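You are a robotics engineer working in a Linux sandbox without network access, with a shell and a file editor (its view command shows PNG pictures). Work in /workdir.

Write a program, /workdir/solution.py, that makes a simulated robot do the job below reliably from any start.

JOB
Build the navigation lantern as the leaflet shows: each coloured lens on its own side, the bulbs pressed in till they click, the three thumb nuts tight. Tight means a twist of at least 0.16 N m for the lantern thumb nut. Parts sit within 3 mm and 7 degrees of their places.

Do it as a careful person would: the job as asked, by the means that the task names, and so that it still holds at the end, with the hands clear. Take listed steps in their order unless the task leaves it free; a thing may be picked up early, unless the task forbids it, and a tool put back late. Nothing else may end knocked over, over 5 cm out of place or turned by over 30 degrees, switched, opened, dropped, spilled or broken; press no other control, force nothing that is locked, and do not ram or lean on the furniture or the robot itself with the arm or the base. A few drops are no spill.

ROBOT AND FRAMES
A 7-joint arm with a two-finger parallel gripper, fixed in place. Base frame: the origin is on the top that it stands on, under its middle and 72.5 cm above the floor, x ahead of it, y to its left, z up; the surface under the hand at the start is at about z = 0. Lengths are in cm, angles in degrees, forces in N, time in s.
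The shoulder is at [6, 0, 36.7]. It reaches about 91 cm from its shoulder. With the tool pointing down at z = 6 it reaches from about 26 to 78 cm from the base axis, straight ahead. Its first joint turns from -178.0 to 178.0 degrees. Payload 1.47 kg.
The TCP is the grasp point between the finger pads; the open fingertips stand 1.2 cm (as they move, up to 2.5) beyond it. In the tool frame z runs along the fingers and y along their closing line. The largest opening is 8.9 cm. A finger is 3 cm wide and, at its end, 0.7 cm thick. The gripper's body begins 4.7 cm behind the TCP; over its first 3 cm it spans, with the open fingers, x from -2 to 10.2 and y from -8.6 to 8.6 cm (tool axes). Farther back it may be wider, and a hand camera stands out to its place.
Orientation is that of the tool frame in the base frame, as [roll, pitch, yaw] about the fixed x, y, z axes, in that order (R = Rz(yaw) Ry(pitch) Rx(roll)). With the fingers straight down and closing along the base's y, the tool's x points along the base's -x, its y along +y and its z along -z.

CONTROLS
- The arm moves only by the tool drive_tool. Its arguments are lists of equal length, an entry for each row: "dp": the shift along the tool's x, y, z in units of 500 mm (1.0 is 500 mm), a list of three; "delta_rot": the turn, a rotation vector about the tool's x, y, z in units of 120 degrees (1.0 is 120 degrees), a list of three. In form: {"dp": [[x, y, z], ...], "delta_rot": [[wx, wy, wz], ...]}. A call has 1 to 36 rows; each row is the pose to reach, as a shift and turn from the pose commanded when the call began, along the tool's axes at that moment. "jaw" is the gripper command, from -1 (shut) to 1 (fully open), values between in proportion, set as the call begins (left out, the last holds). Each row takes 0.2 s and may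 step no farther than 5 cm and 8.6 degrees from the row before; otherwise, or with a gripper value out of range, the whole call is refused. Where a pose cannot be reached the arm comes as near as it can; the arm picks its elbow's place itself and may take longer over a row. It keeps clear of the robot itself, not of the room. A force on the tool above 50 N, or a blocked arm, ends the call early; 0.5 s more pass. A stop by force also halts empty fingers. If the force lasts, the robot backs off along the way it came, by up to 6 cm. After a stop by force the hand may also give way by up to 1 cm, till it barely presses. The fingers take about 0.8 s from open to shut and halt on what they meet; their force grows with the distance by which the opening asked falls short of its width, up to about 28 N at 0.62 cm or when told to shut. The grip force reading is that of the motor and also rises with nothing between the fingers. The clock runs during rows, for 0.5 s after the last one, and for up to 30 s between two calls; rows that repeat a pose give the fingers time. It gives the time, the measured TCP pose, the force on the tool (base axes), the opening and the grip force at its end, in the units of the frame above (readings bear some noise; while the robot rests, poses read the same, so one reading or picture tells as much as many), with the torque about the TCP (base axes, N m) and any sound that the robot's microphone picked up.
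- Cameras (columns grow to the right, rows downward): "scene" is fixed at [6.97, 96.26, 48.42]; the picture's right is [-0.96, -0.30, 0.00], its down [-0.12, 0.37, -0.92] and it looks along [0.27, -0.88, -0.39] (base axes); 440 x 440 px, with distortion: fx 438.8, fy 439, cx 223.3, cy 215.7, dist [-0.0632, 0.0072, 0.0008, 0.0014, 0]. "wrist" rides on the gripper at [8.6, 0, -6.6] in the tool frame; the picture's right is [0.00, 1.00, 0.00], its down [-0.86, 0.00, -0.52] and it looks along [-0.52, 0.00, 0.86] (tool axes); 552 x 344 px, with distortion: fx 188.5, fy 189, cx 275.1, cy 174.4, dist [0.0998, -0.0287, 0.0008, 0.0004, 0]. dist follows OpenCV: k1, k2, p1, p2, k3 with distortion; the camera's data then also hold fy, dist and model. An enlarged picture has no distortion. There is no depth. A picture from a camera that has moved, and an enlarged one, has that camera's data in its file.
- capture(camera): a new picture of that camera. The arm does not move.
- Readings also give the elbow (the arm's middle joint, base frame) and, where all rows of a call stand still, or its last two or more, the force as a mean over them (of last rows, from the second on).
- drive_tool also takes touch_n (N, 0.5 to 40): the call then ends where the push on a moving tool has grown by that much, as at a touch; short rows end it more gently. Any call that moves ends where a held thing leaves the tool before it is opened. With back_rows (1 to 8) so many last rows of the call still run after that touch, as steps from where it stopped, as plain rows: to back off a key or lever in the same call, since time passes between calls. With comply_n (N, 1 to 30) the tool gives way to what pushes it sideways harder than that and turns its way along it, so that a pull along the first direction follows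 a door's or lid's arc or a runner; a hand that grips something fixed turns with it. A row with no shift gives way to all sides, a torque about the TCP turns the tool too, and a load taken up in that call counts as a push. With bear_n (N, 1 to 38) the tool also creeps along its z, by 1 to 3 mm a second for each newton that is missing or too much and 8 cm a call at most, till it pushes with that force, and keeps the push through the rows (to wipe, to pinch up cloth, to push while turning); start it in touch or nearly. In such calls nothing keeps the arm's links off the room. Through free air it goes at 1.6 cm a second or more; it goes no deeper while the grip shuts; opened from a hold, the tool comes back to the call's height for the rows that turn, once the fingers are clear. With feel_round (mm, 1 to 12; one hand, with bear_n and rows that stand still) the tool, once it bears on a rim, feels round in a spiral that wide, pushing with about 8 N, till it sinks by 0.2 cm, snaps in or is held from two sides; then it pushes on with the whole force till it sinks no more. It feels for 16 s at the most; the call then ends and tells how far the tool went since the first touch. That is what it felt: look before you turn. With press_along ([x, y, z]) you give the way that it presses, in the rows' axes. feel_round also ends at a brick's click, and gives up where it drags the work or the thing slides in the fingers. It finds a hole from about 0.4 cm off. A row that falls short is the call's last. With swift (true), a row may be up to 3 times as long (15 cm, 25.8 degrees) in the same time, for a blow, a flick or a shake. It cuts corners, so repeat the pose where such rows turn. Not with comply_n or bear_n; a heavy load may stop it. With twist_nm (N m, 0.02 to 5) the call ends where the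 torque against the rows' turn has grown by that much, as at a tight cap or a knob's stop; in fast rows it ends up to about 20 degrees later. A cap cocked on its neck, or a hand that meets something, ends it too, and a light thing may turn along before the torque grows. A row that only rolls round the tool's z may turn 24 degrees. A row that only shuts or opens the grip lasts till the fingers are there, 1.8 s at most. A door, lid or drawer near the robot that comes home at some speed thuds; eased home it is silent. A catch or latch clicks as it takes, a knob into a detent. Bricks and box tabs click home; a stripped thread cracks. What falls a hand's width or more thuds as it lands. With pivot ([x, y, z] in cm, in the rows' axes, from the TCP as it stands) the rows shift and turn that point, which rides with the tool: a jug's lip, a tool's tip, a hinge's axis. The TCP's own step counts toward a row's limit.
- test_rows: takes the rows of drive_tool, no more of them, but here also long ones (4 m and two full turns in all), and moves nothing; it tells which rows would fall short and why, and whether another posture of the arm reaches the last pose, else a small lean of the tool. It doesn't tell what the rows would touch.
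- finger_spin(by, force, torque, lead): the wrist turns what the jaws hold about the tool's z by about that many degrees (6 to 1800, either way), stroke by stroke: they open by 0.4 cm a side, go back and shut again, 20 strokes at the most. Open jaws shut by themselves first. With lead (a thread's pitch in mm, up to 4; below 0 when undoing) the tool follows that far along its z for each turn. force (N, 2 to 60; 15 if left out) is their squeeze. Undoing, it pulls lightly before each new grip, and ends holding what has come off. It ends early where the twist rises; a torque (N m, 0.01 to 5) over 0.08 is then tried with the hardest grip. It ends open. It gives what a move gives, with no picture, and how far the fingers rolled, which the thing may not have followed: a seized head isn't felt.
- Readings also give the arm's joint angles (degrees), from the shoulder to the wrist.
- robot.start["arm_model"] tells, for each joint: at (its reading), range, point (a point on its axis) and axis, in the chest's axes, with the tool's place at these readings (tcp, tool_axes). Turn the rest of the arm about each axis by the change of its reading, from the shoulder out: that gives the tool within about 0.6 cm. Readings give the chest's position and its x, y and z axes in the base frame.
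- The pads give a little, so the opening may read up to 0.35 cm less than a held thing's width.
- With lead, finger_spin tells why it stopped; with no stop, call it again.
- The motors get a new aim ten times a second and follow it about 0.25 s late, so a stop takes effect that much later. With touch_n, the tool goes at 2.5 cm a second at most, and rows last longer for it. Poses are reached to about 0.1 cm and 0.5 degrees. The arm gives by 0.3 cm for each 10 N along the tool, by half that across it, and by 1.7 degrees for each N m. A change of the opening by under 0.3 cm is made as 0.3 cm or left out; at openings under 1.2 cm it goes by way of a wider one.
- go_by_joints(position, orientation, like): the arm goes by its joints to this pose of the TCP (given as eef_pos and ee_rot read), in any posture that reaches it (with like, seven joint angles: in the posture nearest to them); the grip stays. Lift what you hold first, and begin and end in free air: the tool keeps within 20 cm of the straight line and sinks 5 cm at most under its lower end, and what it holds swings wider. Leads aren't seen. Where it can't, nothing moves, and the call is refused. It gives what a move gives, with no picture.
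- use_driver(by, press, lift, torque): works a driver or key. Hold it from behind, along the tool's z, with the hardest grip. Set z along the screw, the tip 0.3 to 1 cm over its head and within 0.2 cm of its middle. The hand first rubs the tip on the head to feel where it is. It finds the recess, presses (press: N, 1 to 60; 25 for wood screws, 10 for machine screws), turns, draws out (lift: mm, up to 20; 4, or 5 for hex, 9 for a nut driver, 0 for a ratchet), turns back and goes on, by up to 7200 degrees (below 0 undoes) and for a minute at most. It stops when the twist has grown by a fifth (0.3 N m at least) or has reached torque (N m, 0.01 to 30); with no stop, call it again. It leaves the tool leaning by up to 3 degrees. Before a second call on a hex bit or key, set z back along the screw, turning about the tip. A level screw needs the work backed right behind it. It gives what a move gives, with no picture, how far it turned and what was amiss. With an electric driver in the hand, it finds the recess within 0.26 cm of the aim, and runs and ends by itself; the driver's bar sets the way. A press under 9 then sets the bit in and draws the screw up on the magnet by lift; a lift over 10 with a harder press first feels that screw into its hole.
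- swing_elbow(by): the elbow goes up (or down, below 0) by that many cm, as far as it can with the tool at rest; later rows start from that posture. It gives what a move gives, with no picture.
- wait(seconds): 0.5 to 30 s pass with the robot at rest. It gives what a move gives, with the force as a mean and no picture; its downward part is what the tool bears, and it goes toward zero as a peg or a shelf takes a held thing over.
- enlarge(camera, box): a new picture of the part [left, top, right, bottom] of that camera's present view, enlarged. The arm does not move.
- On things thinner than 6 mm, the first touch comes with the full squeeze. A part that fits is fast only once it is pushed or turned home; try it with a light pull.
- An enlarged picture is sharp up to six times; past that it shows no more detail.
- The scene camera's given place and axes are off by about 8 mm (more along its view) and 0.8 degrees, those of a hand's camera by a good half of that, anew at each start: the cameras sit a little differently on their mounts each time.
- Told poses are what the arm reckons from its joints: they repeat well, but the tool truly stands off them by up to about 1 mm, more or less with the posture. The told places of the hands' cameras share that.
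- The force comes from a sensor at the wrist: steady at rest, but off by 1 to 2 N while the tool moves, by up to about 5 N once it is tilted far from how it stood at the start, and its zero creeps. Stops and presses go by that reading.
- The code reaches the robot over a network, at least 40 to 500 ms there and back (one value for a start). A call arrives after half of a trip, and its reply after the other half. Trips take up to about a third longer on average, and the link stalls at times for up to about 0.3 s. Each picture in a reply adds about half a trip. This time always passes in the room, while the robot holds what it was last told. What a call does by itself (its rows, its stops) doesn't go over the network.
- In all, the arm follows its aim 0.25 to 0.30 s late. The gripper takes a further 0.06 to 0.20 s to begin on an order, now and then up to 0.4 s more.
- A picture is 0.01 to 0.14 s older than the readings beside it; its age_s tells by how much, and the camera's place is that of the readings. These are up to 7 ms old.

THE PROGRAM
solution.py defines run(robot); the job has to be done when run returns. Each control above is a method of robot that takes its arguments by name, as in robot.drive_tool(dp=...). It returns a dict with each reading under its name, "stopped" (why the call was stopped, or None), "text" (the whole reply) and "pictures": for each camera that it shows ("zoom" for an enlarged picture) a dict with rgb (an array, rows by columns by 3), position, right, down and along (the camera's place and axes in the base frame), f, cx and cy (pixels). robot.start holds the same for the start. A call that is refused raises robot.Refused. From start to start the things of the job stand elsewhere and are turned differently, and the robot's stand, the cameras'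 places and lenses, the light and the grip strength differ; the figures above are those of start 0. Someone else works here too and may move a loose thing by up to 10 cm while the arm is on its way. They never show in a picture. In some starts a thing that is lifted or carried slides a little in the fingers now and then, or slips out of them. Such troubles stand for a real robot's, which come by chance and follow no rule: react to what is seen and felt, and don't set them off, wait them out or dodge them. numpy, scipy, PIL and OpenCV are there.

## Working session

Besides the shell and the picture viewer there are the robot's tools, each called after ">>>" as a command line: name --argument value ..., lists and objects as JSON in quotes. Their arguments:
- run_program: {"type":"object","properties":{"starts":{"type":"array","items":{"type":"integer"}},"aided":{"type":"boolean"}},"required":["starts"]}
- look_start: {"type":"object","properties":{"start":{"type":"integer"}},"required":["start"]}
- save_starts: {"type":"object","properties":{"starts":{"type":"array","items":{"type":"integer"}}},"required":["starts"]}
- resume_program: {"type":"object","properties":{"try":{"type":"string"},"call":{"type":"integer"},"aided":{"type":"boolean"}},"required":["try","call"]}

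Start 0 reads:
clock: 0.0
eef_pos: [45.72, 11.48, 31.32]
ee_rot: [-180.0, 0.1, 180.0]
ft_force: [0.0, 0.0, 0.0]
wrist_torque: [0.0, 0.0, 0.0]
opening: 8.89
gripper_force: 0.0
joint angles: [94.8, -32.9, -68.8, 128.0, -32.9, 68.7, -137.3]
elbow: [12.09, -13.82, 62.3]
chest position: [-0.03, 0.02, 36.69]
chest axes: [[1.0, 0.0, 0.0], [0.0, 1.0, 0.0], [0.0, 0.0, 1.0]]
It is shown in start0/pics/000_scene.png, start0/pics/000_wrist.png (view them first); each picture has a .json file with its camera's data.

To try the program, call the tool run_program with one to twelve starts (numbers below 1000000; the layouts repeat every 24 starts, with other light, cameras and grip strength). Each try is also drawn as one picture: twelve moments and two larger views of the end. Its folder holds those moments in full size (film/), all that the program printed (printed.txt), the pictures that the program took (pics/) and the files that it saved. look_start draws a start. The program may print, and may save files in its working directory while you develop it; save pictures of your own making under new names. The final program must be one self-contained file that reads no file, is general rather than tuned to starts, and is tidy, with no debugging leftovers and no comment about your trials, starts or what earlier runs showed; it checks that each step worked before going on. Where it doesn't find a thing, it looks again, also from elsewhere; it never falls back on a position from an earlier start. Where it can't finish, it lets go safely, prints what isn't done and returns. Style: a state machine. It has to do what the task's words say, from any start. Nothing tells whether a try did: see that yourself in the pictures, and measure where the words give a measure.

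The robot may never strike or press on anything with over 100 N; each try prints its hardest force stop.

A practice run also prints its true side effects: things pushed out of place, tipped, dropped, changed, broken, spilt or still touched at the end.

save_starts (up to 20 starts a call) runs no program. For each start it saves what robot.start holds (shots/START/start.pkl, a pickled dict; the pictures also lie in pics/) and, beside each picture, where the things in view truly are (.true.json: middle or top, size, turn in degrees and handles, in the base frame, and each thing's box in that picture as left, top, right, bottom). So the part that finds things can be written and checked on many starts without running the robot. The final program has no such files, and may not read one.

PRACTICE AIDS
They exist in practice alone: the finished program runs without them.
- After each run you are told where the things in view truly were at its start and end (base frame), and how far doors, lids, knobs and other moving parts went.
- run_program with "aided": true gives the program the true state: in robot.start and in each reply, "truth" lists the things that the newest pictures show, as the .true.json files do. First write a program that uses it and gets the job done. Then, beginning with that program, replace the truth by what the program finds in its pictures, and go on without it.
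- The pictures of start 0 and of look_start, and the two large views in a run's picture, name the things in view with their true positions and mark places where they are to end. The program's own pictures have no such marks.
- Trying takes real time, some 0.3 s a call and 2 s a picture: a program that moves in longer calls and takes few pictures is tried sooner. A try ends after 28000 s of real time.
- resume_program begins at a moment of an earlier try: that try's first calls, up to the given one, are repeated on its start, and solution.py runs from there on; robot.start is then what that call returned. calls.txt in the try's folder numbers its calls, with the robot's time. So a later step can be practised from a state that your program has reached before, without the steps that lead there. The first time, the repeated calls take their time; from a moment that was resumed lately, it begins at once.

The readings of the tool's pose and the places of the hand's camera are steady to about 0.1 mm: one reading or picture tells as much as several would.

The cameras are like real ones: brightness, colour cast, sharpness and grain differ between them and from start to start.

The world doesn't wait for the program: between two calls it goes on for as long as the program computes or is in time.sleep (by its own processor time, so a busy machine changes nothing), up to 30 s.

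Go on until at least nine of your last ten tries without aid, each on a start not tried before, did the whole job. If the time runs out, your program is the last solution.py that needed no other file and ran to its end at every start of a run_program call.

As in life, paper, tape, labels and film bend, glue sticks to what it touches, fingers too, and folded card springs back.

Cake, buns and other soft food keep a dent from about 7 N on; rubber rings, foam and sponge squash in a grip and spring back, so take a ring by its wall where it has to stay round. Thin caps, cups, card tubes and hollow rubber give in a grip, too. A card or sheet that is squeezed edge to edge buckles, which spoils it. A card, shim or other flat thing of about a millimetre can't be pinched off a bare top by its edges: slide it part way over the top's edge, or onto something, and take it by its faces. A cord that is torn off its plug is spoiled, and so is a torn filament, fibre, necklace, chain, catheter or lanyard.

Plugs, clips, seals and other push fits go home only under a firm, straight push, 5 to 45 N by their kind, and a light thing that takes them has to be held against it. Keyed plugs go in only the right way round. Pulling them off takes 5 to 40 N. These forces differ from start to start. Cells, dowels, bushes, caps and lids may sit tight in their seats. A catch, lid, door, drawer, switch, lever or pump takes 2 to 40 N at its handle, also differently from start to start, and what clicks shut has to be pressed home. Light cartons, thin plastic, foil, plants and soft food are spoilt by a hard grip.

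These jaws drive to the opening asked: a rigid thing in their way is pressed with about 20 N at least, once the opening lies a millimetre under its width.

```bash
cd /workdir; ls -laR . | head -50; cat start0/pics/*.json; nproc; free -g; python3 -V; pip list 2>/dev/null
```

```text
.:
total 16
drwxr-xr-x  4 agent agent 4096 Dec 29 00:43 .
drwxr-xr-x 22 root  root  4096 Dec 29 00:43 ..
drwxr-xr-x  2 agent agent 4096 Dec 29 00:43 pics
drwxr-xr-x  3 agent agent 4096 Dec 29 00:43 start0

./pics:
total 8
drwxr-xr-x 2 agent agent 4096 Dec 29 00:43 .
drwxr-xr-x 4 agent agent 4096 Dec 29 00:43 ..

./start0:
total 12
drwxr-xr-x 3 agent agent 4096 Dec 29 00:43 .
drwxr-xr-x 4 agent agent 4096 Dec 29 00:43 ..
drwxr-xr-x 2 agent agent 4096 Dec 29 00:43 pics

./start0/pics:
total 624
drwxr-xr-x 2 agent agent   4096 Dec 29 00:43 .
drwxr-xr-x 3 agent agent   4096 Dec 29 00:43 ..
-rw-r--r-- 1 agent agent    270 Jan  1  1970 000_scene.json
-rw-r--r-- 1 agent agent 302630 Jan  1  1970 000_scene.png
-rw-r--r-- 1 agent agent    270 Jan  1  1970 000_wrist.json
-rw-r--r-- 1 agent agent 316680 Jan  1  1970 000_wrist.png
{"position": [6.97, 96.26, 48.42], "right": [-0.9554, -0.2955, 0.0], "down": [-0.115, 0.3718, -0.9212], "along": [0.2722, -0.88, -0.3892], "f": 438.8, "cx": 223.3, "cy": 215.7, "fy": 439.0, "dist": [-0.0632, 0.0072, 0.0008, 0.0014, 0], "model": "radial", "age_s": 0.075}{"position": [36.99, 11.4, 37.96], "right": [-0.0006, 1.0, -0.0015], "down": [0.8552, 0.0013, 0.5183], "along": [0.5183, -0.001, -0.8552], "f": 188.5, "cx": 275.1, "cy": 174.4, "fy": 189.0, "dist": [0.0998, -0.0287, 0.0008, 0.0004, 0], "model": "radial", "age_s": 0.022}2
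               total        used        free      shared  buff/cache   available
Mem:               3           0           3           0           0           3
Swap:              0           0           0
Python 3.13.15
```

View /workdir/start0/pics/000_scene.png

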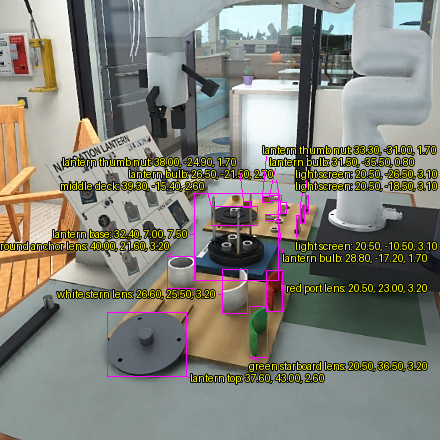

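View /workdir/start0/pics/000_wrist.png

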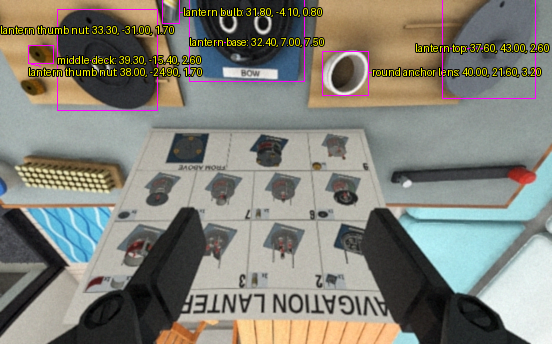

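>>> save_starts --starts '[0,1,2,3,4,5,6,7,8,9,10,11]'

```text
shots/0: start.pkl, pics/000_scene.true.json, pics/000_wrist.true.json
shots/1: start.pkl, pics/000_scene.true.json, pics/000_wrist.true.json
shots/2: start.pkl, pics/000_scene.true.json, pics/000_wrist.true.json
shots/3: start.pkl, pics/000_scene.true.json, pics/000_wrist.true.json
shots/4: start.pkl, pics/000_scene.true.json, pics/000_wrist.true.json
shots/5: start.pkl, pics/000_scene.true.json, pics/000_wrist.true.json
shots/6: start.pkl, pics/000_scene.true.json, pics/000_wrist.true.json
shots/7: start.pkl, pics/000_scene.true.json, pics/000_wrist.true.json
shots/8: start.pkl, pics/000_scene.true.json, pics/000_wrist.true.json
shots/9: start.pkl, pics/000_scene.true.json, pics/000_wrist.true.json
shots/10: start.pkl, pics/000_scene.true.json, pics/000_wrist.true.json
shots/11: start.pkl, pics/000_scene.true.json, pics/000_wrist.true.json
```

>>> look_start --start 1

```text
clock: 0.0
eef_pos: [3.31, -37.59, 30.0]
ee_rot: [-180.0, 0.0, -180.0]
ft_force: [0.0, 0.0, 0.0]
wrist_torque: [0.0, 0.0, 0.0]
opening: 8.88
gripper_force: 0.0
joint angles: [-100.4, -16.1, 5.9, 138.1, 1.9, 58.0, 84.3]
elbow: [7.09, 3.0, 66.32]
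chest position: [0.01, -0.01, 36.7]
chest axes: [[1.0, 0.0, 0.0], [0.0, 1.0, 0.0], [0.0, 0.0, 1.0]]
pictures: runs/002_start1/pics/000_scene.png, runs/002_start1/pics/000_wrist.png
```

```bash
cd /workdir; ls -R shots/0 runs; cat shots/0/pics/000_scene.true.json; echo; cat shots/0/pics/000_wrist.true.json; python3 -c "
import pickle
d=pickle.load(open('shots/0/start.pkl','rb'))
for k,v in d.items():
    if k=='pictures':
        for c,p in v.items(): print(c,{a:(b if a!='rgb' else b.shape) for a,b in p.items()})
    else: print(k,v)
"
```

```text
runs:
002_start1

runs/002_start1:
pics

runs/002_start1/pics:
000_scene.json
000_scene.png
000_wrist.json
000_wrist.png

shots/0:
pics
start.pkl

shots/0/pics:
000_scene.json
000_scene.png
000_scene.true.json
000_wrist.json
000_wrist.png
000_wrist.true.json
{"time_s": 0.0, "things": [{"name": "lantern base", "centre": [32.4, 7.0, 7.5], "size": [16.0, 17.0, 15.0], "yaw": 88.0, "tilt": 0, "foot_top_z": [0.0, 15.0], "box": [194, 193, 278, 280]}, {"name": "red port lens", "centre": [20.5, 23.0, 3.2], "size": [8.2, 2.1, 4.5], "yaw": -90.0, "tilt": 0, "foot_top_z": [0.9, 5.4], "box": [266, 270, 282, 311]}, {"name": "light screen", "centre": [20.5, -10.5, 3.1], "size": [3.7, 0.3, 4.3], "yaw": -90.0, "tilt": 0, "foot_top_z": [0.9, 5.2], "box": [296, 215, 299, 235]}, {"name": "white stern lens", "centre": [26.6, 25.5, 3.2], "size": [9.6, 2.9, 4.5], "yaw": 85.0, "tilt": 0, "foot_top_z": [0.9, 5.4], "box": [222, 269, 247, 313]}, {"name": "light screen", "centre": [20.5, -18.5, 3.1], "size": [3.7, 0.3, 4.3], "yaw": -90.0, "tilt": 0, "foot_top_z": [0.9, 5.2], "box": [300, 205, 304, 223]}, {"name": "green starboard lens", "centre": [20.5, 36.5, 3.2], "size": [8.2, 2.1, 4.5], "yaw": -90.0, "tilt": 0, "foot_top_z": [0.9, 5.4], "box": [249, 306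, 267, 357]}, {"name": "light screen", "centre": [20.5, -26.5, 3.1], "size": [3.7, 0.3, 4.3], "yaw": -90.0, "tilt": 0, "foot_top_z": [0.9, 5.2], "box": [305, 195, 308, 213]}, {"name": "middle deck", "centre": [39.3, -15.4, 2.6], "size": [13.2, 13.0, 1.9], "yaw": -90.0, "tilt": 0, "foot_top_z": [1.6, 3.5], "box": [211, 206, 257, 225]}, {"name": "round anchor lens", "centre": [40.0, 21.6, 3.2], "size": [5.6, 5.6, 4.5], "yaw": 105.0, "tilt": 0, "foot_top_z": [0.9, 5.4], "box": [167, 256, 195, 288]}, {"name": "lantern top", "centre": [37.6, 43.0, 2.6], "size": [13.2, 13.0, 2.5], "yaw": 38.0, "tilt": 12, "foot_top_z": [-0.5, 5.8], "box": [107, 312, 186, 376]}, {"name": "lantern bulb", "centre": [31.8, -4.1, 0.8], "size": [1.6, 1.6, 3.6], "yaw": 63.0, "tilt": 90, "foot_top_z": [-0.3, 1.9]}, {"name": "lantern bulb", "centre": [28.8, -17.2, 1.7], "size": [1.6, 1.6, 3.6], "yaw": -39.0, "tilt": 90, "foot_top_z": [0.9, 2.5], "box": [265, 214, 278, 220]}, {"name": "lantern bulb", "centre": [26.5, -21.5, 2.7], "size": [1.6, 1.6, 3.6], "yaw": -90.0, "tilt": 0, "foot_top_z": [0.9, 4.5], "box": [280, 202, 286, 213]}, {"name": "lantern bulb", "centre": [31.5, -35.5, 0.8], "size": [1.6, 1.6, 3.6], "yaw": 12.0, "tilt": 90, "foot_top_z": [0.0, 1.6], "box": [269, 195, 281, 200]}, {"name": "lantern thumb nut", "centre": [38.0, -24.9, 1.7], "size": [2.4, 2.4, 1.5], "yaw": 97.0, "tilt": 0, "foot_top_z": [0.9, 2.4], "box": [243, 201, 250, 207]}, {"name": "lantern thumb nut", "centre": [33.3, -31.0, 1.7], "size": [2.4, 2.4, 1.5], "yaw": -25.0, "tilt": 0, "foot_top_z": [0.9, 2.4], "box": [262, 196, 271, 202]}]}
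{"time_s": 0.0, "things": [{"name": "lantern base", "centre": [32.4, 7.0, 7.5], "size": [16.0, 17.0, 15.0], "yaw": 88.0, "tilt": 0, "foot_top_z": [0.0, 15.0], "box": [189, -2, 304, 81]}, {"name": "red port lens", "centre": [20.5, 23.0, 3.2], "size": [8.2, 2.1, 4.5], "yaw": -90.0, "tilt": 0, "foot_top_z": [0.9, 5.4]}, {"name": "light screen", "centre": [20.5, -10.5, 3.1], "size": [3.7, 0.3, 4.3], "yaw": -90.0, "tilt": 0, "foot_top_z": [0.9, 5.2]}, {"name": "white stern lens", "centre": [26.6, 25.5, 3.2], "size": [9.6, 2.9, 4.5], "yaw": 85.0, "tilt": 0, "foot_top_z": [0.9, 5.4]}, {"name": "light screen", "centre": [20.5, -18.5, 3.1], "size": [3.7, 0.3, 4.3], "yaw": -90.0, "tilt": 0, "foot_top_z": [0.9, 5.2]}, {"name": "green starboard lens", "centre": [20.5, 36.5, 3.2], "size": [8.2, 2.1, 4.5], "yaw": -90.0, "tilt": 0, "foot_top_z": [0.9, 5.4]}, {"name": "light screen", "centre": [20.5, -26.5, 3.1], "size": [3.7, 0.3, 4.3], "yaw": -90.0, "tilt": 0, "foot_top_z": [0.9, 5.2]}, {"name": "middle deck", "centre": [39.3, -15.4, 2.6], "size": [13.2, 13.0, 1.9], "yaw": -90.0, "tilt": 0, "foot_top_z": [1.6, 3.5], "box": [57, 9, 157, 110]}, {"name": "round anchor lens", "centre": [40.0, 21.6, 3.2], "size": [5.6, 5.6, 4.5], "yaw": 105.0, "tilt": 0, "foot_top_z": [0.9, 5.4], "box": [322, 51, 368, 95]}, {"name": "lantern top", "centre": [37.6, 43.0, 2.6], "size": [13.2, 13.0, 2.5], "yaw": 38.0, "tilt": 12, "foot_top_z": [-0.5, 5.8], "box": [442, -5, 535, 98]}, {"name": "lantern bulb", "centre": [31.8, -4.1, 0.8], "size": [1.6, 1.6, 3.6], "yaw": 63.0, "tilt": 90, "foot_top_z": [-0.3, 1.9], "box": [162, -3, 179, 23]}, {"name": "lantern bulb", "centre": [28.8, -17.2, 1.7], "size": [1.6, 1.6, 3.6], "yaw": -39.0, "tilt": 90, "foot_top_z": [0.9, 2.5]}, {"name": "lantern bulb", "centre": [26.5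, -21.5, 2.7], "size": [1.6, 1.6, 3.6], "yaw": -90.0, "tilt": 0, "foot_top_z": [0.9, 4.5]}, {"name": "lantern bulb", "centre": [31.5, -35.5, 0.8], "size": [1.6, 1.6, 3.6], "yaw": 12.0, "tilt": 90, "foot_top_z": [0.0, 1.6]}, {"name": "lantern thumb nut", "centre": [38.0, -24.9, 1.7], "size": [2.4, 2.4, 1.5], "yaw": 97.0, "tilt": 0, "foot_top_z": [0.9, 2.4], "box": [28, 45, 53, 63]}, {"name": "lantern thumb nut", "centre": [33.3, -31.0, 1.7], "size": [2.4, 2.4, 1.5], "yaw": -25.0, "tilt": 0, "foot_top_z": [0.9, 2.4], "box": [-6, 17, -2, 29]}]}stopped None
text clock: 0.0
eef_pos: [45.72, 11.48, 31.32]
ee_rot: [-180.0, 0.1, 180.0]
ft_force: [0.0, 0.0, 0.0]
wrist_torque: [0.0, 0.0, 0.0]
opening: 8.89
gripper_force: 0.0
joint angles: [94.8, -32.9, -68.8, 128.0, -32.9, 68.7, -137.3]
elbow: [12.09, -13.82, 62.3]
chest position: [-0.03, 0.02, 36.69]
chest axes: [[1.0, 0.0, 0.0], [0.0, 1.0, 0.0], [0.0, 0.0, 1.0]]
clock 0.0
eef_pos [45.72, 11.48, 31.32]
ee_rot [-180.0, 0.1, 180.0]
ft_force [0.0, 0.0, 0.0]
wrist_torque [0.0, 0.0, 0.0]
opening 8.89
gripper_force 0.0
joint angles [94.8, -32.9, -68.8, 128.0, -32.9, 68.7, -137.3]
elbow [12.09, -13.82, 62.3]
chest position [-0.03, 0.02, 36.69]
chest axes [[1.0, 0.0, 0.0], [0.0, 1.0, 0.0], [0.0, 0.0, 1.0]]
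scene {'position': array([ 6.97, 96.26, 48.42]), 'right': array([-0.9554, -0.2955,  0.    ]), 'down': array([-0.115 ,  0.3718, -0.9212]), 'along': array([ 0.2722, -0.88  , -0.3892]), 'f': 438.8, 'cx': 223.3, 'cy': 215.7, 'fy': 439.0, 'dist': array([-0.0632,  0.0072,  0.0008,  0.0014,  0.    ]), 'model': 'radial', 'age_s': 0.075, 'rgb': (440, 440, 3)}
wrist {'position': array([36.99, 11.4 , 37.96]), 'right': array([-6.0e-04,  1.0e+00, -1.5e-03]), 'down': array([0.8552, 0.0013, 0.5183]), 'along': array([ 0.5183, -0.001 , -0.8552]), 'f': 188.5, 'cx': 275.1, 'cy': 174.4, 'fy': 189.0, 'dist': array([ 0.0998, -0.0287,  0.0008,  0.0004,  0.    ]), 'model': 'radial', 'age_s': 0.022, 'rgb': (344, 552, 3)}
arm_model {'at': [94.75, -32.86, -68.79, 128.0, -32.94, 68.72, -137.25], 'range': [[-175.0, 175.0], [-116.0, 118.0], [-175.0, 175.0], [-3.0, 181.0], [-175.0, 175.0], [-95.0, 178.0], [-175.0, 175.0]], 'point': [[6.0, 0.0, 0.0], [6.0, 0.0, 0.0], [7.32, -15.84, 24.62], [12.06, -13.85, 25.65], [40.1, 6.32, 19.3], [40.1, 6.32, 19.3], [45.69, 11.48, 9.6]], 'axis': [[0.0, 0.0, 1.0], [-0.9966, -0.0829, 0.0], [0.045, -0.5407, 0.84], [-0.4254, 0.7504, 0.5058], [0.6846, 0.6324, -0.3624], [-0.6789, 0.7343, -0.0011], [0.0012, -0.0004, -1.0]], 'slides': [False, False, False, False, False, False, False], 'tcp': [45.71, 11.47, -5.38], 'tool_axes': [[-1.0, -0.0001, -0.0012], [-0.0001, 1.0, -0.0004], [0.0012, -0.0004, -1.0]]}
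```

View /workdir/runs/002_start1/pics/000_scene.png

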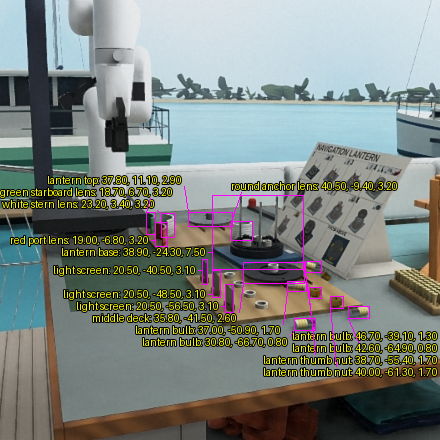

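View /workdir/runs/002_start1/pics/000_wrist.png

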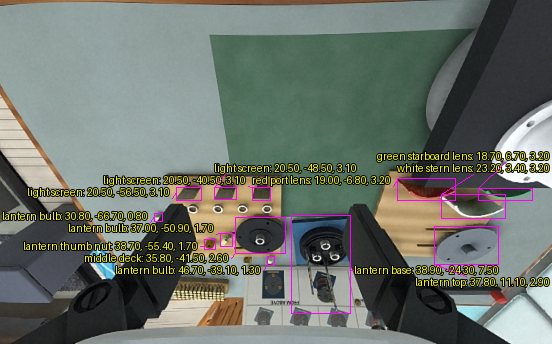

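```bash
cd /workdir; cat > tl.py <<'E'
import json,sys,pickle
for s in sys.argv[1:]:
    d=json.load(open(f'shots/{s}/pics/000_scene.true.json'))
    d2=json.load(open(f'shots/{s}/pics/000_wrist.true.json'))
    st=pickle.load(open(f'shots/{s}/start.pkl','rb'))
    print('== start',s,st['eef_pos'],st['ee_rot'],st['pictures']['scene']['position'], len(d['things']),len(d2['things']))
    for t in d['things']:
        print('  ',t['name'].ljust(22),t['centre'],t['size'],t['yaw'],t['tilt'],t['foot_top_z'],{k:v for k,v in t.items() if k not in('name','centre','size','yaw','tilt','foot_top_z','box')} or '')
E
python3 tl.py 0 1 2 3 4 5
```

```text
== start 0 [45.72, 11.48, 31.32] [-180.0, 0.1, 180.0] [ 6.97 96.26 48.42] 16 16
   lantern base           [32.4, 7.0, 7.5] [16.0, 17.0, 15.0] 88.0 0 [0.0, 15.0] 
   red port lens          [20.5, 23.0, 3.2] [8.2, 2.1, 4.5] -90.0 0 [0.9, 5.4] 
   light screen           [20.5, -10.5, 3.1] [3.7, 0.3, 4.3] -90.0 0 [0.9, 5.2] 
   white stern lens       [26.6, 25.5, 3.2] [9.6, 2.9, 4.5] 85.0 0 [0.9, 5.4] 
   light screen           [20.5, -18.5, 3.1] [3.7, 0.3, 4.3] -90.0 0 [0.9, 5.2] 
   green starboard lens   [20.5, 36.5, 3.2] [8.2, 2.1, 4.5] -90.0 0 [0.9, 5.4] 
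   light screen           [20.5, -26.5, 3.1] [3.7, 0.3, 4.3] -90.0 0 [0.9, 5.2] 
   middle deck            [39.3, -15.4, 2.6] [13.2, 13.0, 1.9] -90.0 0 [1.6, 3.5] 
   round anchor lens      [40.0, 21.6, 3.2] [5.6, 5.6, 4.5] 105.0 0 [0.9, 5.4] 
   lantern top            [37.6, 43.0, 2.6] [13.2, 13.0, 2.5] 38.0 12 [-0.5, 5.8] 
   lantern bulb           [31.8, -4.1, 0.8] [1.6, 1.6, 3.6] 63.0 90 [-0.3, 1.9] 
   lantern bulb           [28.8, -17.2, 1.7] [1.6, 1.6, 3.6] -39.0 90 [0.9, 2.5] 
   lantern bulb           [26.5, -21.5, 2.7] [1.6, 1.6, 3.6] -90.0 0 [0.9, 4.5] 
   lantern bulb           [31.5, -35.5, 0.8] [1.6, 1.6, 3.6] 12.0 90 [0.0, 1.6] 
   lantern thumb nut      [38.0, -24.9, 1.7] [2.4, 2.4, 1.5] 97.0 0 [0.9, 2.4] 
   lantern thumb nut      [33.3, -31.0, 1.7] [2.4, 2.4, 1.5] -25.0 0 [0.9, 2.4] 
== start 1 [3.31, -37.59, 30.0] [-180.0, 0.0, -180.0] [ -11.75 -146.96   40.15] 16 16
   lantern base           [38.9, -24.3, 7.5] [16.0, 17.0, 15.0] 97.0 0 [0.0, 15.0] 
   red port lens          [19.0, -6.8, 3.2] [8.2, 2.1, 4.5] -89.0 0 [0.9, 5.4] 
   light screen           [20.5, -40.5, 3.1] [3.7, 0.3, 4.3] -90.0 0 [0.9, 5.2] 
   white stern lens       [23.2, 3.4, 3.2] [9.6, 2.9, 4.5] -94.0 0 [0.9, 5.4] 
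   light screen           [20.5, -48.5, 3.1] [3.7, 0.3, 4.3] -90.0 0 [0.9, 5.2] 
   green starboard lens   [18.7, 6.7, 3.2] [8.2, 2.1, 4.5] -89.0 0 [0.9, 5.4] 
   light screen           [20.5, -56.5, 3.1] [3.7, 0.3, 4.3] -90.0 0 [0.9, 5.2] 
   middle deck            [35.8, -41.5, 2.6] [13.2, 13.0, 1.9] 0.0 0 [1.6, 3.5] 
   round anchor lens      [40.5, -9.4, 3.2] [5.6, 5.6, 4.5] 43.0 0 [0.9, 5.4] 
   lantern top            [37.8, 11.1, 2.9] [13.2, 13.0, 2.5] 67.0 0 [1.6, 4.1] 
   lantern bulb           [46.7, -39.1, 1.3] [1.6, 1.6, 3.6] 28.0 70 [-0.2, 2.8] 
   lantern bulb           [37.0, -50.9, 1.7] [1.6, 1.6, 3.6] 49.0 90 [0.7, 2.6] 
   lantern bulb           [42.6, -64.9, 0.8] [1.6, 1.6, 3.6] -84.0 90 [-0.3, 1.9] 
   lantern bulb           [30.8, -66.7, 0.8] [1.6, 1.6, 3.6] -1.0 90 [0.0, 1.6] 
   lantern thumb nut      [38.7, -55.4, 1.7] [2.4, 2.4, 1.5] -154.0 0 [0.9, 2.4] 
   lantern thumb nut      [40.0, -61.3, 1.7] [2.4, 2.4, 1.5] 166.0 0 [0.9, 2.4] 
== start 2 [41.86, 33.19, 33.57] [180.0, 0.0, 180.0] [-18.14 -69.96  46.34] 16 16
   lantern base           [30.6, 7.0, 7.5] [16.0, 17.0, 15.0] -88.0 0 [0.0, 15.0] 
   light screen           [20.5, -10.5, 3.1] [3.7, 0.3, 4.3] -90.0 0 [0.9, 5.2] 
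   white stern lens       [29.2, 32.5, 3.2] [9.6, 2.9, 4.5] 50.0 0 [0.9, 5.4] 
   light screen           [20.5, -18.5, 3.1] [3.7, 0.3, 4.3] -90.0 0 [0.9, 5.2] 
   light screen           [20.5, -26.5, 3.1] [3.7, 0.3, 4.3] -90.0 0 [0.9, 5.2] 
   middle deck            [37.1, -14.9, 2.6] [13.2, 13.0, 1.9] -179.0 0 [1.6, 3.5] 
   round anchor lens      [41.2, 22.1, 3.2] [5.6, 5.6, 4.5] -152.0 0 [0.9, 5.4] 
   lantern top            [46.3, 40.8, 2.2] [13.2, 13.0, 2.5] 32.0 8 [-0.4, 4.8] 
   lantern bulb           [37.9, -25.3, 1.7] [1.6, 1.6, 3.6] 160.0 90 [0.9, 2.5] 
   lantern bulb           [45.0, -26.2, 1.7] [1.6, 1.6, 3.6] 23.0 90 [0.9, 2.5] 
   lantern bulb           [26.5, -21.5, 2.7] [1.6, 1.6, 3.6] -90.0 0 [0.9, 4.5] 
   lantern bulb           [31.8, -30.1, 1.7] [1.6, 1.6, 3.6] 148.0 90 [0.9, 2.5] 
   lantern thumb nut      [32.5, -24.5, 1.7] [2.4, 2.4, 1.5] -90.0 0 [0.9, 2.4] 
   lantern thumb nut      [40.6, -31.4, 1.7] [2.4, 2.4, 1.5] 103.0 0 [0.9, 2.4] 
   lantern thumb nut      [39.7, -5.0, 1.0] [2.4, 2.4, 1.5] -122.0 32 [-0.5, 2.5] 
   lens board             [31.5, 31.3, 0.8] [26.0, 28.0, 1.6] -96.0 0 [0.0, 1.6] 
== start 3 [33.95, -17.51, 25.88] [-179.9, 0.0, -179.9] [ -3.25 134.12  41.16] 16 16
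   lantern base           [31.2, 5.3, 7.5] [16.0, 17.0, 15.0] -11.0 0 [0.0, 15.0] 
   red port lens          [20.5, 23.0, 3.2] [8.2, 2.1, 4.5] -90.0 0 [0.9, 5.4] 
   light screen           [20.5, -10.5, 3.1] [3.7, 0.3, 4.3] -90.0 0 [0.9, 5.2] 
   white stern lens       [30.0, 30.9, 3.2] [9.6, 2.9, 4.5] 81.0 0 [0.9, 5.4] 
   light screen           [20.5, -18.5, 3.1] [3.7, 0.3, 4.3] -90.0 0 [0.9, 5.2] 
   green starboard lens   [20.5, 36.5, 3.2] [8.2, 2.1, 4.5] -90.0 0 [0.9, 5.4] 
   light screen           [20.5, -26.5, 3.1] [3.7, 0.3, 4.3] -90.0 0 [0.9, 5.2] 
   middle deck            [38.3, -13.2, 2.6] [13.2, 13.0, 1.9] -90.0 0 [1.6, 3.5] 
   round anchor lens      [38.9, 23.8, 3.2] [5.6, 5.6, 4.5] -141.0 0 [0.9, 5.4] 
   lantern top            [43.4, 43.2, 2.4] [13.2, 13.0, 2.5] -114.0 10 [-0.2, 5.0] 
   lantern bulb           [40.9, -24.7, 1.7] [1.6, 1.6, 3.6] -24.0 90 [0.7, 2.6] 
   lantern bulb           [35.1, -33.4, 1.2] [1.6, 1.6, 3.6] -125.0 72 [-0.1, 2.6] 
   lantern bulb           [26.5, -21.5, 2.7] [1.6, 1.6, 3.6] -90.0 0 [0.9, 4.5] 
   lantern bulb           [31.8, -34.6, 0.8] [1.6, 1.6, 3.6] 19.0 90 [0.0, 1.6] 
   lantern thumb nut      [32.5, -24.5, 1.7] [2.4, 2.4, 1.5] -90.0 0 [0.9, 2.4] 
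   lantern thumb nut      [39.9, -29.7, 1.7] [2.4, 2.4, 1.5] 13.0 0 [0.9, 2.4] 
== start 4 [45.01, -10.85, 29.8] [-180.0, 0.0, -179.9] [ 6.17 93.65 38.86] 16 16
   lantern base           [35.5, 5.6, 7.5] [16.0, 17.0, 15.0] 89.0 0 [0.0, 15.0] 
   red port lens          [19.8, 23.3, 3.2] [8.2, 2.1, 4.5] -92.0 0 [0.9, 5.4] 
   light screen           [20.5, -10.5, 3.1] [3.7, 0.3, 4.3] -90.0 0 [0.9, 5.2] 
   white stern lens       [25.9, 23.6, 3.2] [9.6, 2.9, 4.5] -92.0 0 [0.9, 5.4] 
   light screen           [20.5, -18.5, 3.1] [3.7, 0.3, 4.3] -90.0 0 [0.9, 5.2] 
   green starboard lens   [20.3, 36.8, 3.2] [8.2, 2.1, 4.5] -92.0 0 [0.9, 5.4] 
   light screen           [20.5, -26.5, 3.1] [3.7, 0.3, 4.3] -90.0 0 [0.9, 5.2] 
   middle deck            [38.3, -13.2, 2.6] [13.2, 13.0, 1.9] -90.0 0 [1.6, 3.5] 
   round anchor lens      [41.0, 23.5, 3.2] [5.6, 5.6, 4.5] 73.0 0 [0.9, 5.4] 
   lantern top            [35.7, 39.9, 2.9] [13.2, 13.0, 2.5] -78.0 0 [1.6, 4.1] 
   lantern bulb           [26.5, -9.5, 2.7] [1.6, 1.6, 3.6] -90.0 0 [0.9, 4.5] 
   lantern bulb           [24.3, -6.1, 1.7] [1.6, 1.6, 3.6] 0.0 90 [0.9, 2.5] 
   lantern bulb           [35.2, -28.4, 1.7] [1.6, 1.6, 3.6] 143.0 90 [0.9, 2.5] 
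   lantern bulb           [26.5, -27.5, 2.7] [1.6, 1.6, 3.6] -90.0 0 [0.9, 4.5] 
   lantern thumb nut      [35.3, -24.0, 1.7] [2.4, 2.4, 1.5] 7.0 0 [0.9, 2.4] 
   lantern thumb nut      [35.9, -33.5, 1.2] [2.4, 2.4, 1.5] 177.0 90 [-0.3, 2.6] 
== start 5 [40.72, -34.3, 25.46] [-180.0, 0.0, -180.0] [ -24.09 -100.09   42.81] 16 16
   lantern base           [30.6, -29.2, 7.5] [16.0, 17.0, 15.0] -93.0 0 [0.0, 15.0] 
   red port lens          [20.5, -12.0, 3.2] [8.2, 2.1, 4.5] -90.0 0 [0.9, 5.4] 
   light screen           [20.5, -45.5, 3.1] [3.7, 0.3, 4.3] -90.0 0 [0.9, 5.2] 
   white stern lens       [26.6, -11.5, 3.2] [9.6, 2.9, 4.5] -90.0 0 [0.9, 5.4] 
   light screen           [20.5, -53.5, 3.1] [3.7, 0.3, 4.3] -90.0 0 [0.9, 5.2] 
   green starboard lens   [20.5, 1.5, 3.2] [8.2, 2.1, 4.5] -90.0 0 [0.9, 5.4] 
   light screen           [20.5, -61.5, 3.1] [3.7, 0.3, 4.3] -90.0 0 [0.9, 5.2] 
   middle deck            [37.2, -47.1, 2.6] [13.2, 13.0, 1.9] -14.0 0 [1.6, 3.5] 
   round anchor lens      [43.4, -15.5, 3.2] [5.6, 5.6, 4.5] -22.0 0 [0.9, 5.4] 
   lantern top            [33.0, 8.5, 2.5] [13.2, 13.0, 2.5] -118.0 11 [-0.5, 5.5] 
   lantern bulb           [32.6, -64.1, 1.7] [1.6, 1.6, 3.6] 142.0 90 [0.9, 2.5] 
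   lantern bulb           [25.8, -37.8, 0.8] [1.6, 1.6, 3.6] -91.0 90 [-0.3, 1.9] 
   lantern bulb           [39.2, -58.0, 1.7] [1.6, 1.6, 3.6] 140.0 90 [0.9, 2.5] 
   lantern bulb           [31.7, -68.7, 0.8] [1.6, 1.6, 3.6] 16.0 90 [0.0, 1.6] 
   lantern thumb nut      [34.8, -58.3, 1.7] [2.4, 2.4, 1.5] 29.0 0 [0.9, 2.4] 
   lantern thumb nut      [37.4, -66.5, 1.7] [2.4, 2.4, 1.5] 109.0 0 [0.9, 2.4] 
```

>>> save_starts --starts '[12,13,14,15,16,17,18,19,20,21,22,23]'

```text
shots/12: start.pkl, pics/000_scene.true.json, pics/000_wrist.true.json
shots/13: start.pkl, pics/000_scene.true.json, pics/000_wrist.true.json
shots/14: start.pkl, pics/000_scene.true.json, pics/000_wrist.true.json
shots/15: start.pkl, pics/000_scene.true.json, pics/000_wrist.true.json
shots/16: start.pkl, pics/000_scene.true.json, pics/000_wrist.true.json
shots/17: start.pkl, pics/000_scene.true.json, pics/000_wrist.true.json
shots/18: start.pkl, pics/000_scene.true.json, pics/000_wrist.true.json
shots/19: start.pkl, pics/000_scene.true.json, pics/000_wrist.true.json
shots/20: start.pkl, pics/000_scene.true.json, pics/000_wrist.true.json
shots/21: start.pkl, pics/000_scene.true.json, pics/000_wrist.true.json
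shots/22: start.pkl, pics/000_scene.true.json, pics/000_wrist.true.json
shots/23: start.pkl, pics/000_scene.true.json, pics/000_wrist.true.json
```

```bash
cd /workdir; python3 - <<'E'
import json,pickle
for s in range(6,24):
    d=json.load(open(f'shots/{s}/pics/000_scene.true.json'))
    d2=json.load(open(f'shots/{s}/pics/000_wrist.true.json'))
    st=pickle.load(open(f'shots/{s}/start.pkl','rb'))
    print('== start',s,st['eef_pos'],st['pictures']['scene']['position'])
    o=[]
    for t in d['things']:
        n=t['name'].replace('lantern ','').replace(' lens','')
        if n=='light screen' and t['yaw']==-90 and t['centre'][0]==20.5 and t['tilt']==0: continue
        o.append(f"{n[:6]} {t['centre'][0]},{t['centre'][1]},{t['centre'][2]} y{t['yaw']:.0f}"+(f" T{t['tilt']}" if t['tilt'] else ''))
    print('   '+' | '.join(o))
E
python3 - <<'E'
import cv2,numpy as np
for k in range(2):
    ims=[cv2.imread(f'/workdir/shots/{s}/pics/000_scene.png') for s in range(k*12,k*12+12)]
    ims=[cv2.resize(i,(440,440)) for i in ims]
    cv2.imwrite(f'/workdir/pics/scenes{k}.png',np.vstack([np.hstack(ims[r*4:r*4+4]) for r in range(3)]))
E
```

```text
== start 6 [2.25, -42.6, 33.83] [-45.32   2.28  50.01]
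   base 36.3,-31.3,7.5 y177 | red po 52.6,-20.1,3.2 y-176 | light  19.5,-20.5,3.1 y180 | white  52.2,-32.2,3.2 y162 | light  11.5,-20.5,3.1 y180 | green  66.1,-19.0,3.2 y-176 | light  3.5,-20.5,3.1 y180 | middle 16.8,-38.3,2.6 y180 | round  55.9,-43.7,3.2 y-102 | top 73.6,-30.3,2.5 y96 T11 | bulb 22.6,-23.5,1.7 y-168 T90 | bulb -1.9,-42.8,1.7 y-57 T90 | bulb 8.5,-26.5,2.7 y180 | bulb -6.1,-25.8,0.8 y0 T90 | thumb  5.5,-36.3,1.7 y-58 | thumb  6.3,-46.3,1.1 y-10 T48
== start 7 [26.21, -28.44, 27.03] [   3.55 -104.27   51.86]
   base 31.6,-24.4,7.5 y171 | red po 20.2,-6.0,3.2 y-80 | white  33.3,-5.0,3.2 y74 | green  18.0,7.3,3.2 y-80 | middle 38.3,-43.2,2.6 y-90 | round  44.6,-3.8,3.2 y-154 | top 32.2,12.2,2.9 y139 | bulb 33.3,-63.4,1.2 y-23 T106 | bulb 26.5,-45.5,2.7 y-90 | bulb 34.6,-55.4,1.7 y-59 T90 | bulb 28.7,-56.1,1.7 y-104 T90 | thumb  40.6,-53.9,1.7 y103 | thumb  39.1,-58.7,1.7 y176
== start 8 [45.54, 8.29, 31.13] [61.17 91.07 54.1 ]
   base 46.0,4.3,7.5 y-135 | red po 53.7,24.7,3.2 y-138 | light  28.3,-0.7,3.1 y-135 | white  58.2,20.5,3.2 y-138 | light  22.6,-6.4,3.1 y-135 | green  63.7,33.8,3.2 y-138 | light  17.0,-12.0,3.1 y-135 | middle 38.4,-19.9,2.6 y39 | round  65.2,6.0,3.2 y-13 | top 74.9,25.2,2.9 y-24 | bulb 44.6,-9.1,1.3 y100 T109 | bulb 33.4,-34.0,0.8 y-1 T90 | bulb 33.8,-7.2,1.7 y-22 T90 | bulb 14.8,-23.8,0.8 y-67 T90 | thumb  34.4,-31.0,1.1 y35 T51 | thumb  25.5,-29.5,1.1 y-134 T50
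== start 9 [38.03, 25.85, 26.94] [-16.66  94.43  48.59]
   base 38.8,14.7,7.5 y-5 | red po 21.6,32.5,3.2 y-85 | white  27.6,33.6,3.2 y-85 | green  20.4,45.9,3.2 y-85 | middle 38.3,-3.2,2.6 y-90 | round  41.8,36.7,3.2 y158 | top 34.4,51.3,2.9 y142 | bulb 29.4,-0.8,1.7 y-57 T90 | bulb 33.3,-19.4,1.7 y19 T90 | bulb 39.1,-20.0,1.7 y-30 T90 | bulb 26.5,-17.5,2.7 y-90 | thumb  34.6,-13.7,1.7 y95 | thumb  44.2,-13.0,1.7 y45
== start 10 [-2.22, -42.77, 34.89] [ -16.51 -115.21   52.42]
   base 28.7,-32.8,7.5 y-90 | red po 20.5,-17.0,3.2 y-90 | white  25.8,-11.6,3.2 y83 | green  20.5,-3.5,3.2 y-90 | middle 38.3,-53.2,2.6 y-90 | round  33.5,-18.4,3.2 y-79 | top 44.5,-0.6,2.3 y14 T8 | bulb 32.7,-69.6,1.7 y69 T90 | bulb 36.1,-67.2,1.7 y-65 T90 | bulb 26.5,-61.5,2.7 y-90 | bulb 29.9,-75.5,0.8 y-113 T90 | thumb  32.5,-64.5,1.7 y-90 | thumb  23.8,-46.2,1.7 y38
== start 11 [42.24, -26.82, 29.69] [ -19.8  -106.62   36.97]
   base 29.2,-35.3,7.5 y-92 | red po 20.5,-15.7,3.2 y-90 | white  36.0,-16.0,3.2 y106 | green  20.6,-2.2,3.2 y-90 | middle 38.3,-53.2,2.6 y-90 | round  44.1,-23.0,2.8 y120 T13 | top 36.4,3.3,2.8 y-30 T14 | bulb 56.0,-65.4,0.8 y0 T90 | bulb 26.5,-55.5,2.7 y-90 | bulb 26.5,-61.5,2.7 y-90 | bulb 29.1,-69.0,1.7 y-154 T90 | thumb  32.5,-64.5,1.7 y-90 | thumb  36.9,-65.0,1.7 y99
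== start 12 [3.06, -37.18, 35.01] [ 7.93 72.46 32.29]
   base 29.5,-24.5,7.5 y-90 | red po 20.5,-7.0,3.2 y-90 | white  26.6,-6.5,3.2 y-90 | green  20.5,6.5,3.2 y-90 | middle 38.3,-43.2,2.6 y-90 | round  38.4,-11.2,3.2 y146 | top 41.6,13.8,2.5 y-55 T11 | bulb 26.5,-39.5,2.7 y-90 | bulb 26.5,-45.5,2.7 y-90 | bulb 36.7,-60.2,1.7 y34 T90 | bulb 29.8,-52.8,1.7 y-59 T90 | thumb  34.3,-53.7,1.7 y-30 | thumb  45.7,-62.8,1.1 y3 T47
== start 13 [45.74, 7.15, 33.64] [-11.94 -93.64  39.31]
   base 29.5,-14.5,7.5 y-90 | red po 19.9,3.2,3.2 y-91 | white  29.1,13.3,3.2 y52 | green  20.2,16.7,3.2 y-91 | middle 38.3,-33.2,2.6 y-90 | round  40.9,-0.9,3.2 y-16 | top 44.8,20.8,2.2 y-55 T8 | bulb 24.3,-24.3,0.8 y50 T90 | bulb 26.5,-35.5,2.7 y-90 | bulb 29.6,-31.2,1.7 y-4 T90 | bulb 31.8,-50.6,1.7 y10 T90 | thumb  37.7,-45.2,1.7 y89 | thumb  40.2,-50.8,1.7 y39
== start 14 [11.64, -39.57, 34.8] [ -22.87 -100.26   54.52]
   base 29.5,-24.5,7.5 y-90 | red po 20.3,-7.7,3.2 y-87 | white  25.1,8.5,3.2 y-101 | green  19.7,5.8,3.2 y-87 | middle 38.3,-43.2,2.6 y-90 | round  37.7,-9.8,3.2 y142 | top 38.0,6.9,2.9 y63 | bulb 26.5,-39.5,2.7 y-90 | bulb 33.5,-63.0,0.8 y-98 T90 | bulb 32.3,-68.4,0.8 y-118 T90 | bulb 28.7,-63.1,1.3 y-56 T109 | thumb  41.2,-61.1,1.7 y78 | thumb  46.4,-58.1,0.9 y81 T20
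== start 15 [24.2, -35.12, 32.41] [ 0.84 81.35 44.32]
   base 34.8,-4.9,7.5 y88 | red po 18.9,14.6,3.2 y-94 | white  25.0,14.7,3.2 y-94 | green  19.9,28.1,3.2 y-94 | middle 38.3,-23.2,2.6 y-90 | round  39.7,9.2,3.2 y-178 | top 35.4,30.4,2.9 y-108 | bulb 25.7,-17.0,1.7 y-27 T90 | bulb 26.5,-25.5,2.7 y-90 | bulb 49.7,-36.2,0.8 y132 T90 | bulb 30.0,-39.2,1.7 y34 T90 | thumb  36.2,-32.5,1.7 y-162 | thumb  39.3,-41.3,1.7 y-28
== start 16 [5.9, -40.38, 27.51] [  5.67 -98.32  41.37]
   base 29.5,-14.5,7.5 y-90 | red po 19.4,6.2,3.2 y-93 | white  31.7,1.8,3.2 y-165 | green  18.5,16.7,3.2 y-89 | middle 38.3,-33.2,2.6 y-90 | round  41.6,-1.3,3.2 y113 | top 37.1,15.6,2.9 y-6 | bulb 26.5,-29.5,2.7 y-90 | bulb 28.7,-25.2,1.4 y54 T112 | bulb 32.7,-51.8,1.7 y6 T90 | bulb 31.2,-48.2,1.7 y-26 T90 | thumb  35.6,-43.7,1.7 y-133 | thumb  38.5,-51.4,1.7 y-95
== start 17 [-1.79, 37.6, 30.01] [-21.37 121.95  34.92]
   base 29.5,45.5,7.5 y-90 | red po 19.8,62.2,3.2 y-86 | white  34.6,63.8,3.2 y179 | green  18.9,75.7,3.2 y-86 | middle 38.3,26.8,2.6 y-90 | round  43.4,56.1,2.8 y-106 T13 | top 30.7,78.4,2.7 y164 T5 | bulb 26.5,30.5,2.7 y-90 | bulb 40.2,11.0,1.7 y-166 T90 | bulb 45.3,10.6,1.7 y94 T90 | bulb 31.4,3.5,0.8 y121 T90 | thumb  35.4,16.2,1.7 y-177 | thumb  42.6,16.7,1.7 y55
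== start 18 [9.08, -36.89, 26.77] [ -28.46 -145.5    40.28]
   base 30.5,-32.9,7.5 y-88 | red po 20.5,-17.0,3.2 y-90 | white  26.6,-16.5,3.2 y-90 | green  20.5,-3.5,3.2 y-90 | middle 38.3,-53.2,2.6 y-90 | round  45.2,-22.9,2.8 y30 T13 | top 43.5,-2.2,2.5 y157 T8 | bulb 25.1,-45.5,1.5 y90 T59 | bulb 26.5,-55.5,2.7 y-90 | bulb 36.1,-65.6,1.7 y43 T90 | bulb 30.7,-69.3,1.7 y68 T90 | thumb  29.2,-50.4,1.7 y-2 | thumb  42.6,-70.3,1.7 y-80
== start 19 [44.01, -14.39, 29.58] [129.79  48.32  67.41]
   base 36.5,-28.7,7.5 y-174 | red po 54.2,-21.1,3.2 y177 | light  19.5,-20.5,3.1 y180 | white  64.2,-27.3,3.2 y161 | light  11.5,-20.5,3.1 y180 | green  67.7,-21.8,3.2 y177 | light  3.5,-20.5,3.1 y180 | middle 16.8,-38.3,2.6 y180 | round  52.5,-39.3,3.2 y-177 | top 72.6,-41.8,2.8 y-33 T13 | bulb 20.5,-26.5,2.7 y180 | bulb 26.3,-22.4,0.8 y13 T90 | bulb 2.7,-53.9,0.8 y104 T90 | bulb -4.6,-30.0,0.8 y-19 T90 | thumb  5.5,-32.5,1.7 y180 | thumb  6.0,-45.0,1.7 y45
== start 20 [8.16, -45.1, 26.41] [ -18.67 -108.7    37.2 ]
   base 25.4,-28.3,7.5 y-94 | red po 15.5,-12.0,3.2 y-90 | light  15.5,-45.5,3.1 y-90 | white  32.8,-6.6,3.2 y-164 | light  15.5,-53.5,3.1 y-90 | green  15.5,1.5,3.2 y-90 | light  15.5,-61.5,3.1 y-90 | middle 31.0,-46.6,2.6 y83 | round  21.6,-11.5,3.2 y-31 | top 31.6,6.3,2.9 y178 | bulb 21.5,-44.5,2.7 y-90 | bulb 45.7,-56.7,0.8 y50 T90 | bulb 33.0,-57.2,1.7 y-2 T90 | bulb 23.9,-71.5,0.8 y3 T90 | thumb  35.8,-63.8,1.7 y-175 | thumb  31.2,-61.8,1.7 y-3
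== start 21 [28.09, -25.24, 31.54] [ -1.43 -94.65  47.88]
   base 31.5,-14.9,7.5 y-87 | red po 18.8,6.6,3.2 y-97 | white  26.0,21.5,3.2 y-75 | green  20.4,20.0,3.2 y-97 | middle 38.3,-33.2,2.6 y-90 | round  31.7,6.0,3.2 y-18 | top 45.5,17.1,2.2 y-18 T8 | bulb 24.0,-27.3,1.7 y-2 T90 | bulb 29.0,-37.1,1.7 y57 T90 | bulb 26.5,-41.5,2.7 y-90 | bulb 30.5,-46.2,1.7 y-15 T90 | thumb  43.7,-49.1,1.7 y47 | thumb  35.4,-47.1,1.7 y-70
== start 22 [20.35, -42.13, 27.21] [ -32.35 -130.37   68.86]
   base 29.3,-29.2,7.5 y-92 | red po 20.5,-12.0,3.2 y-90 | white  26.3,-12.7,3.2 y70 | green  20.5,1.5,3.2 y-90 | middle 38.3,-48.2,2.6 y-90 | round  41.9,-11.8,3.2 y165 | top 42.0,2.7,2.7 y-49 T8 | bulb 26.5,-44.5,2.7 y-90 | bulb 43.0,-58.8,1.7 y-85 T90 | bulb 26.5,-56.5,2.7 y-90 | bulb 30.0,-66.6,1.7 y172 T90 | thumb  34.0,-60.3,1.7 y148 | thumb  38.4,-60.3,1.7 y-13
== start 23 [45.45, -8.73, 30.96] [ -17.37 -116.11   37.18]
   base 29.7,-35.2,7.5 y-94 | red po 19.1,-13.9,3.2 y-96 | white  25.2,-14.0,3.2 y-96 | green  20.4,-0.5,3.2 y-96 | middle 38.3,-53.2,2.6 y-90 | round  42.6,-22.1,2.9 y-170 T14 | top 44.3,3.5,2.4 y28 T10 | bulb 26.5,-49.5,2.7 y-90 | bulb 29.5,-48.6,1.7 y-97 T90 | bulb 26.5,-61.5,2.7 y-90 | bulb 31.0,-73.6,1.2 y-57 T73 | thumb  34.2,-66.0,1.7 y-114 | thumb  39.6,-66.8,1.7 y-135
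```

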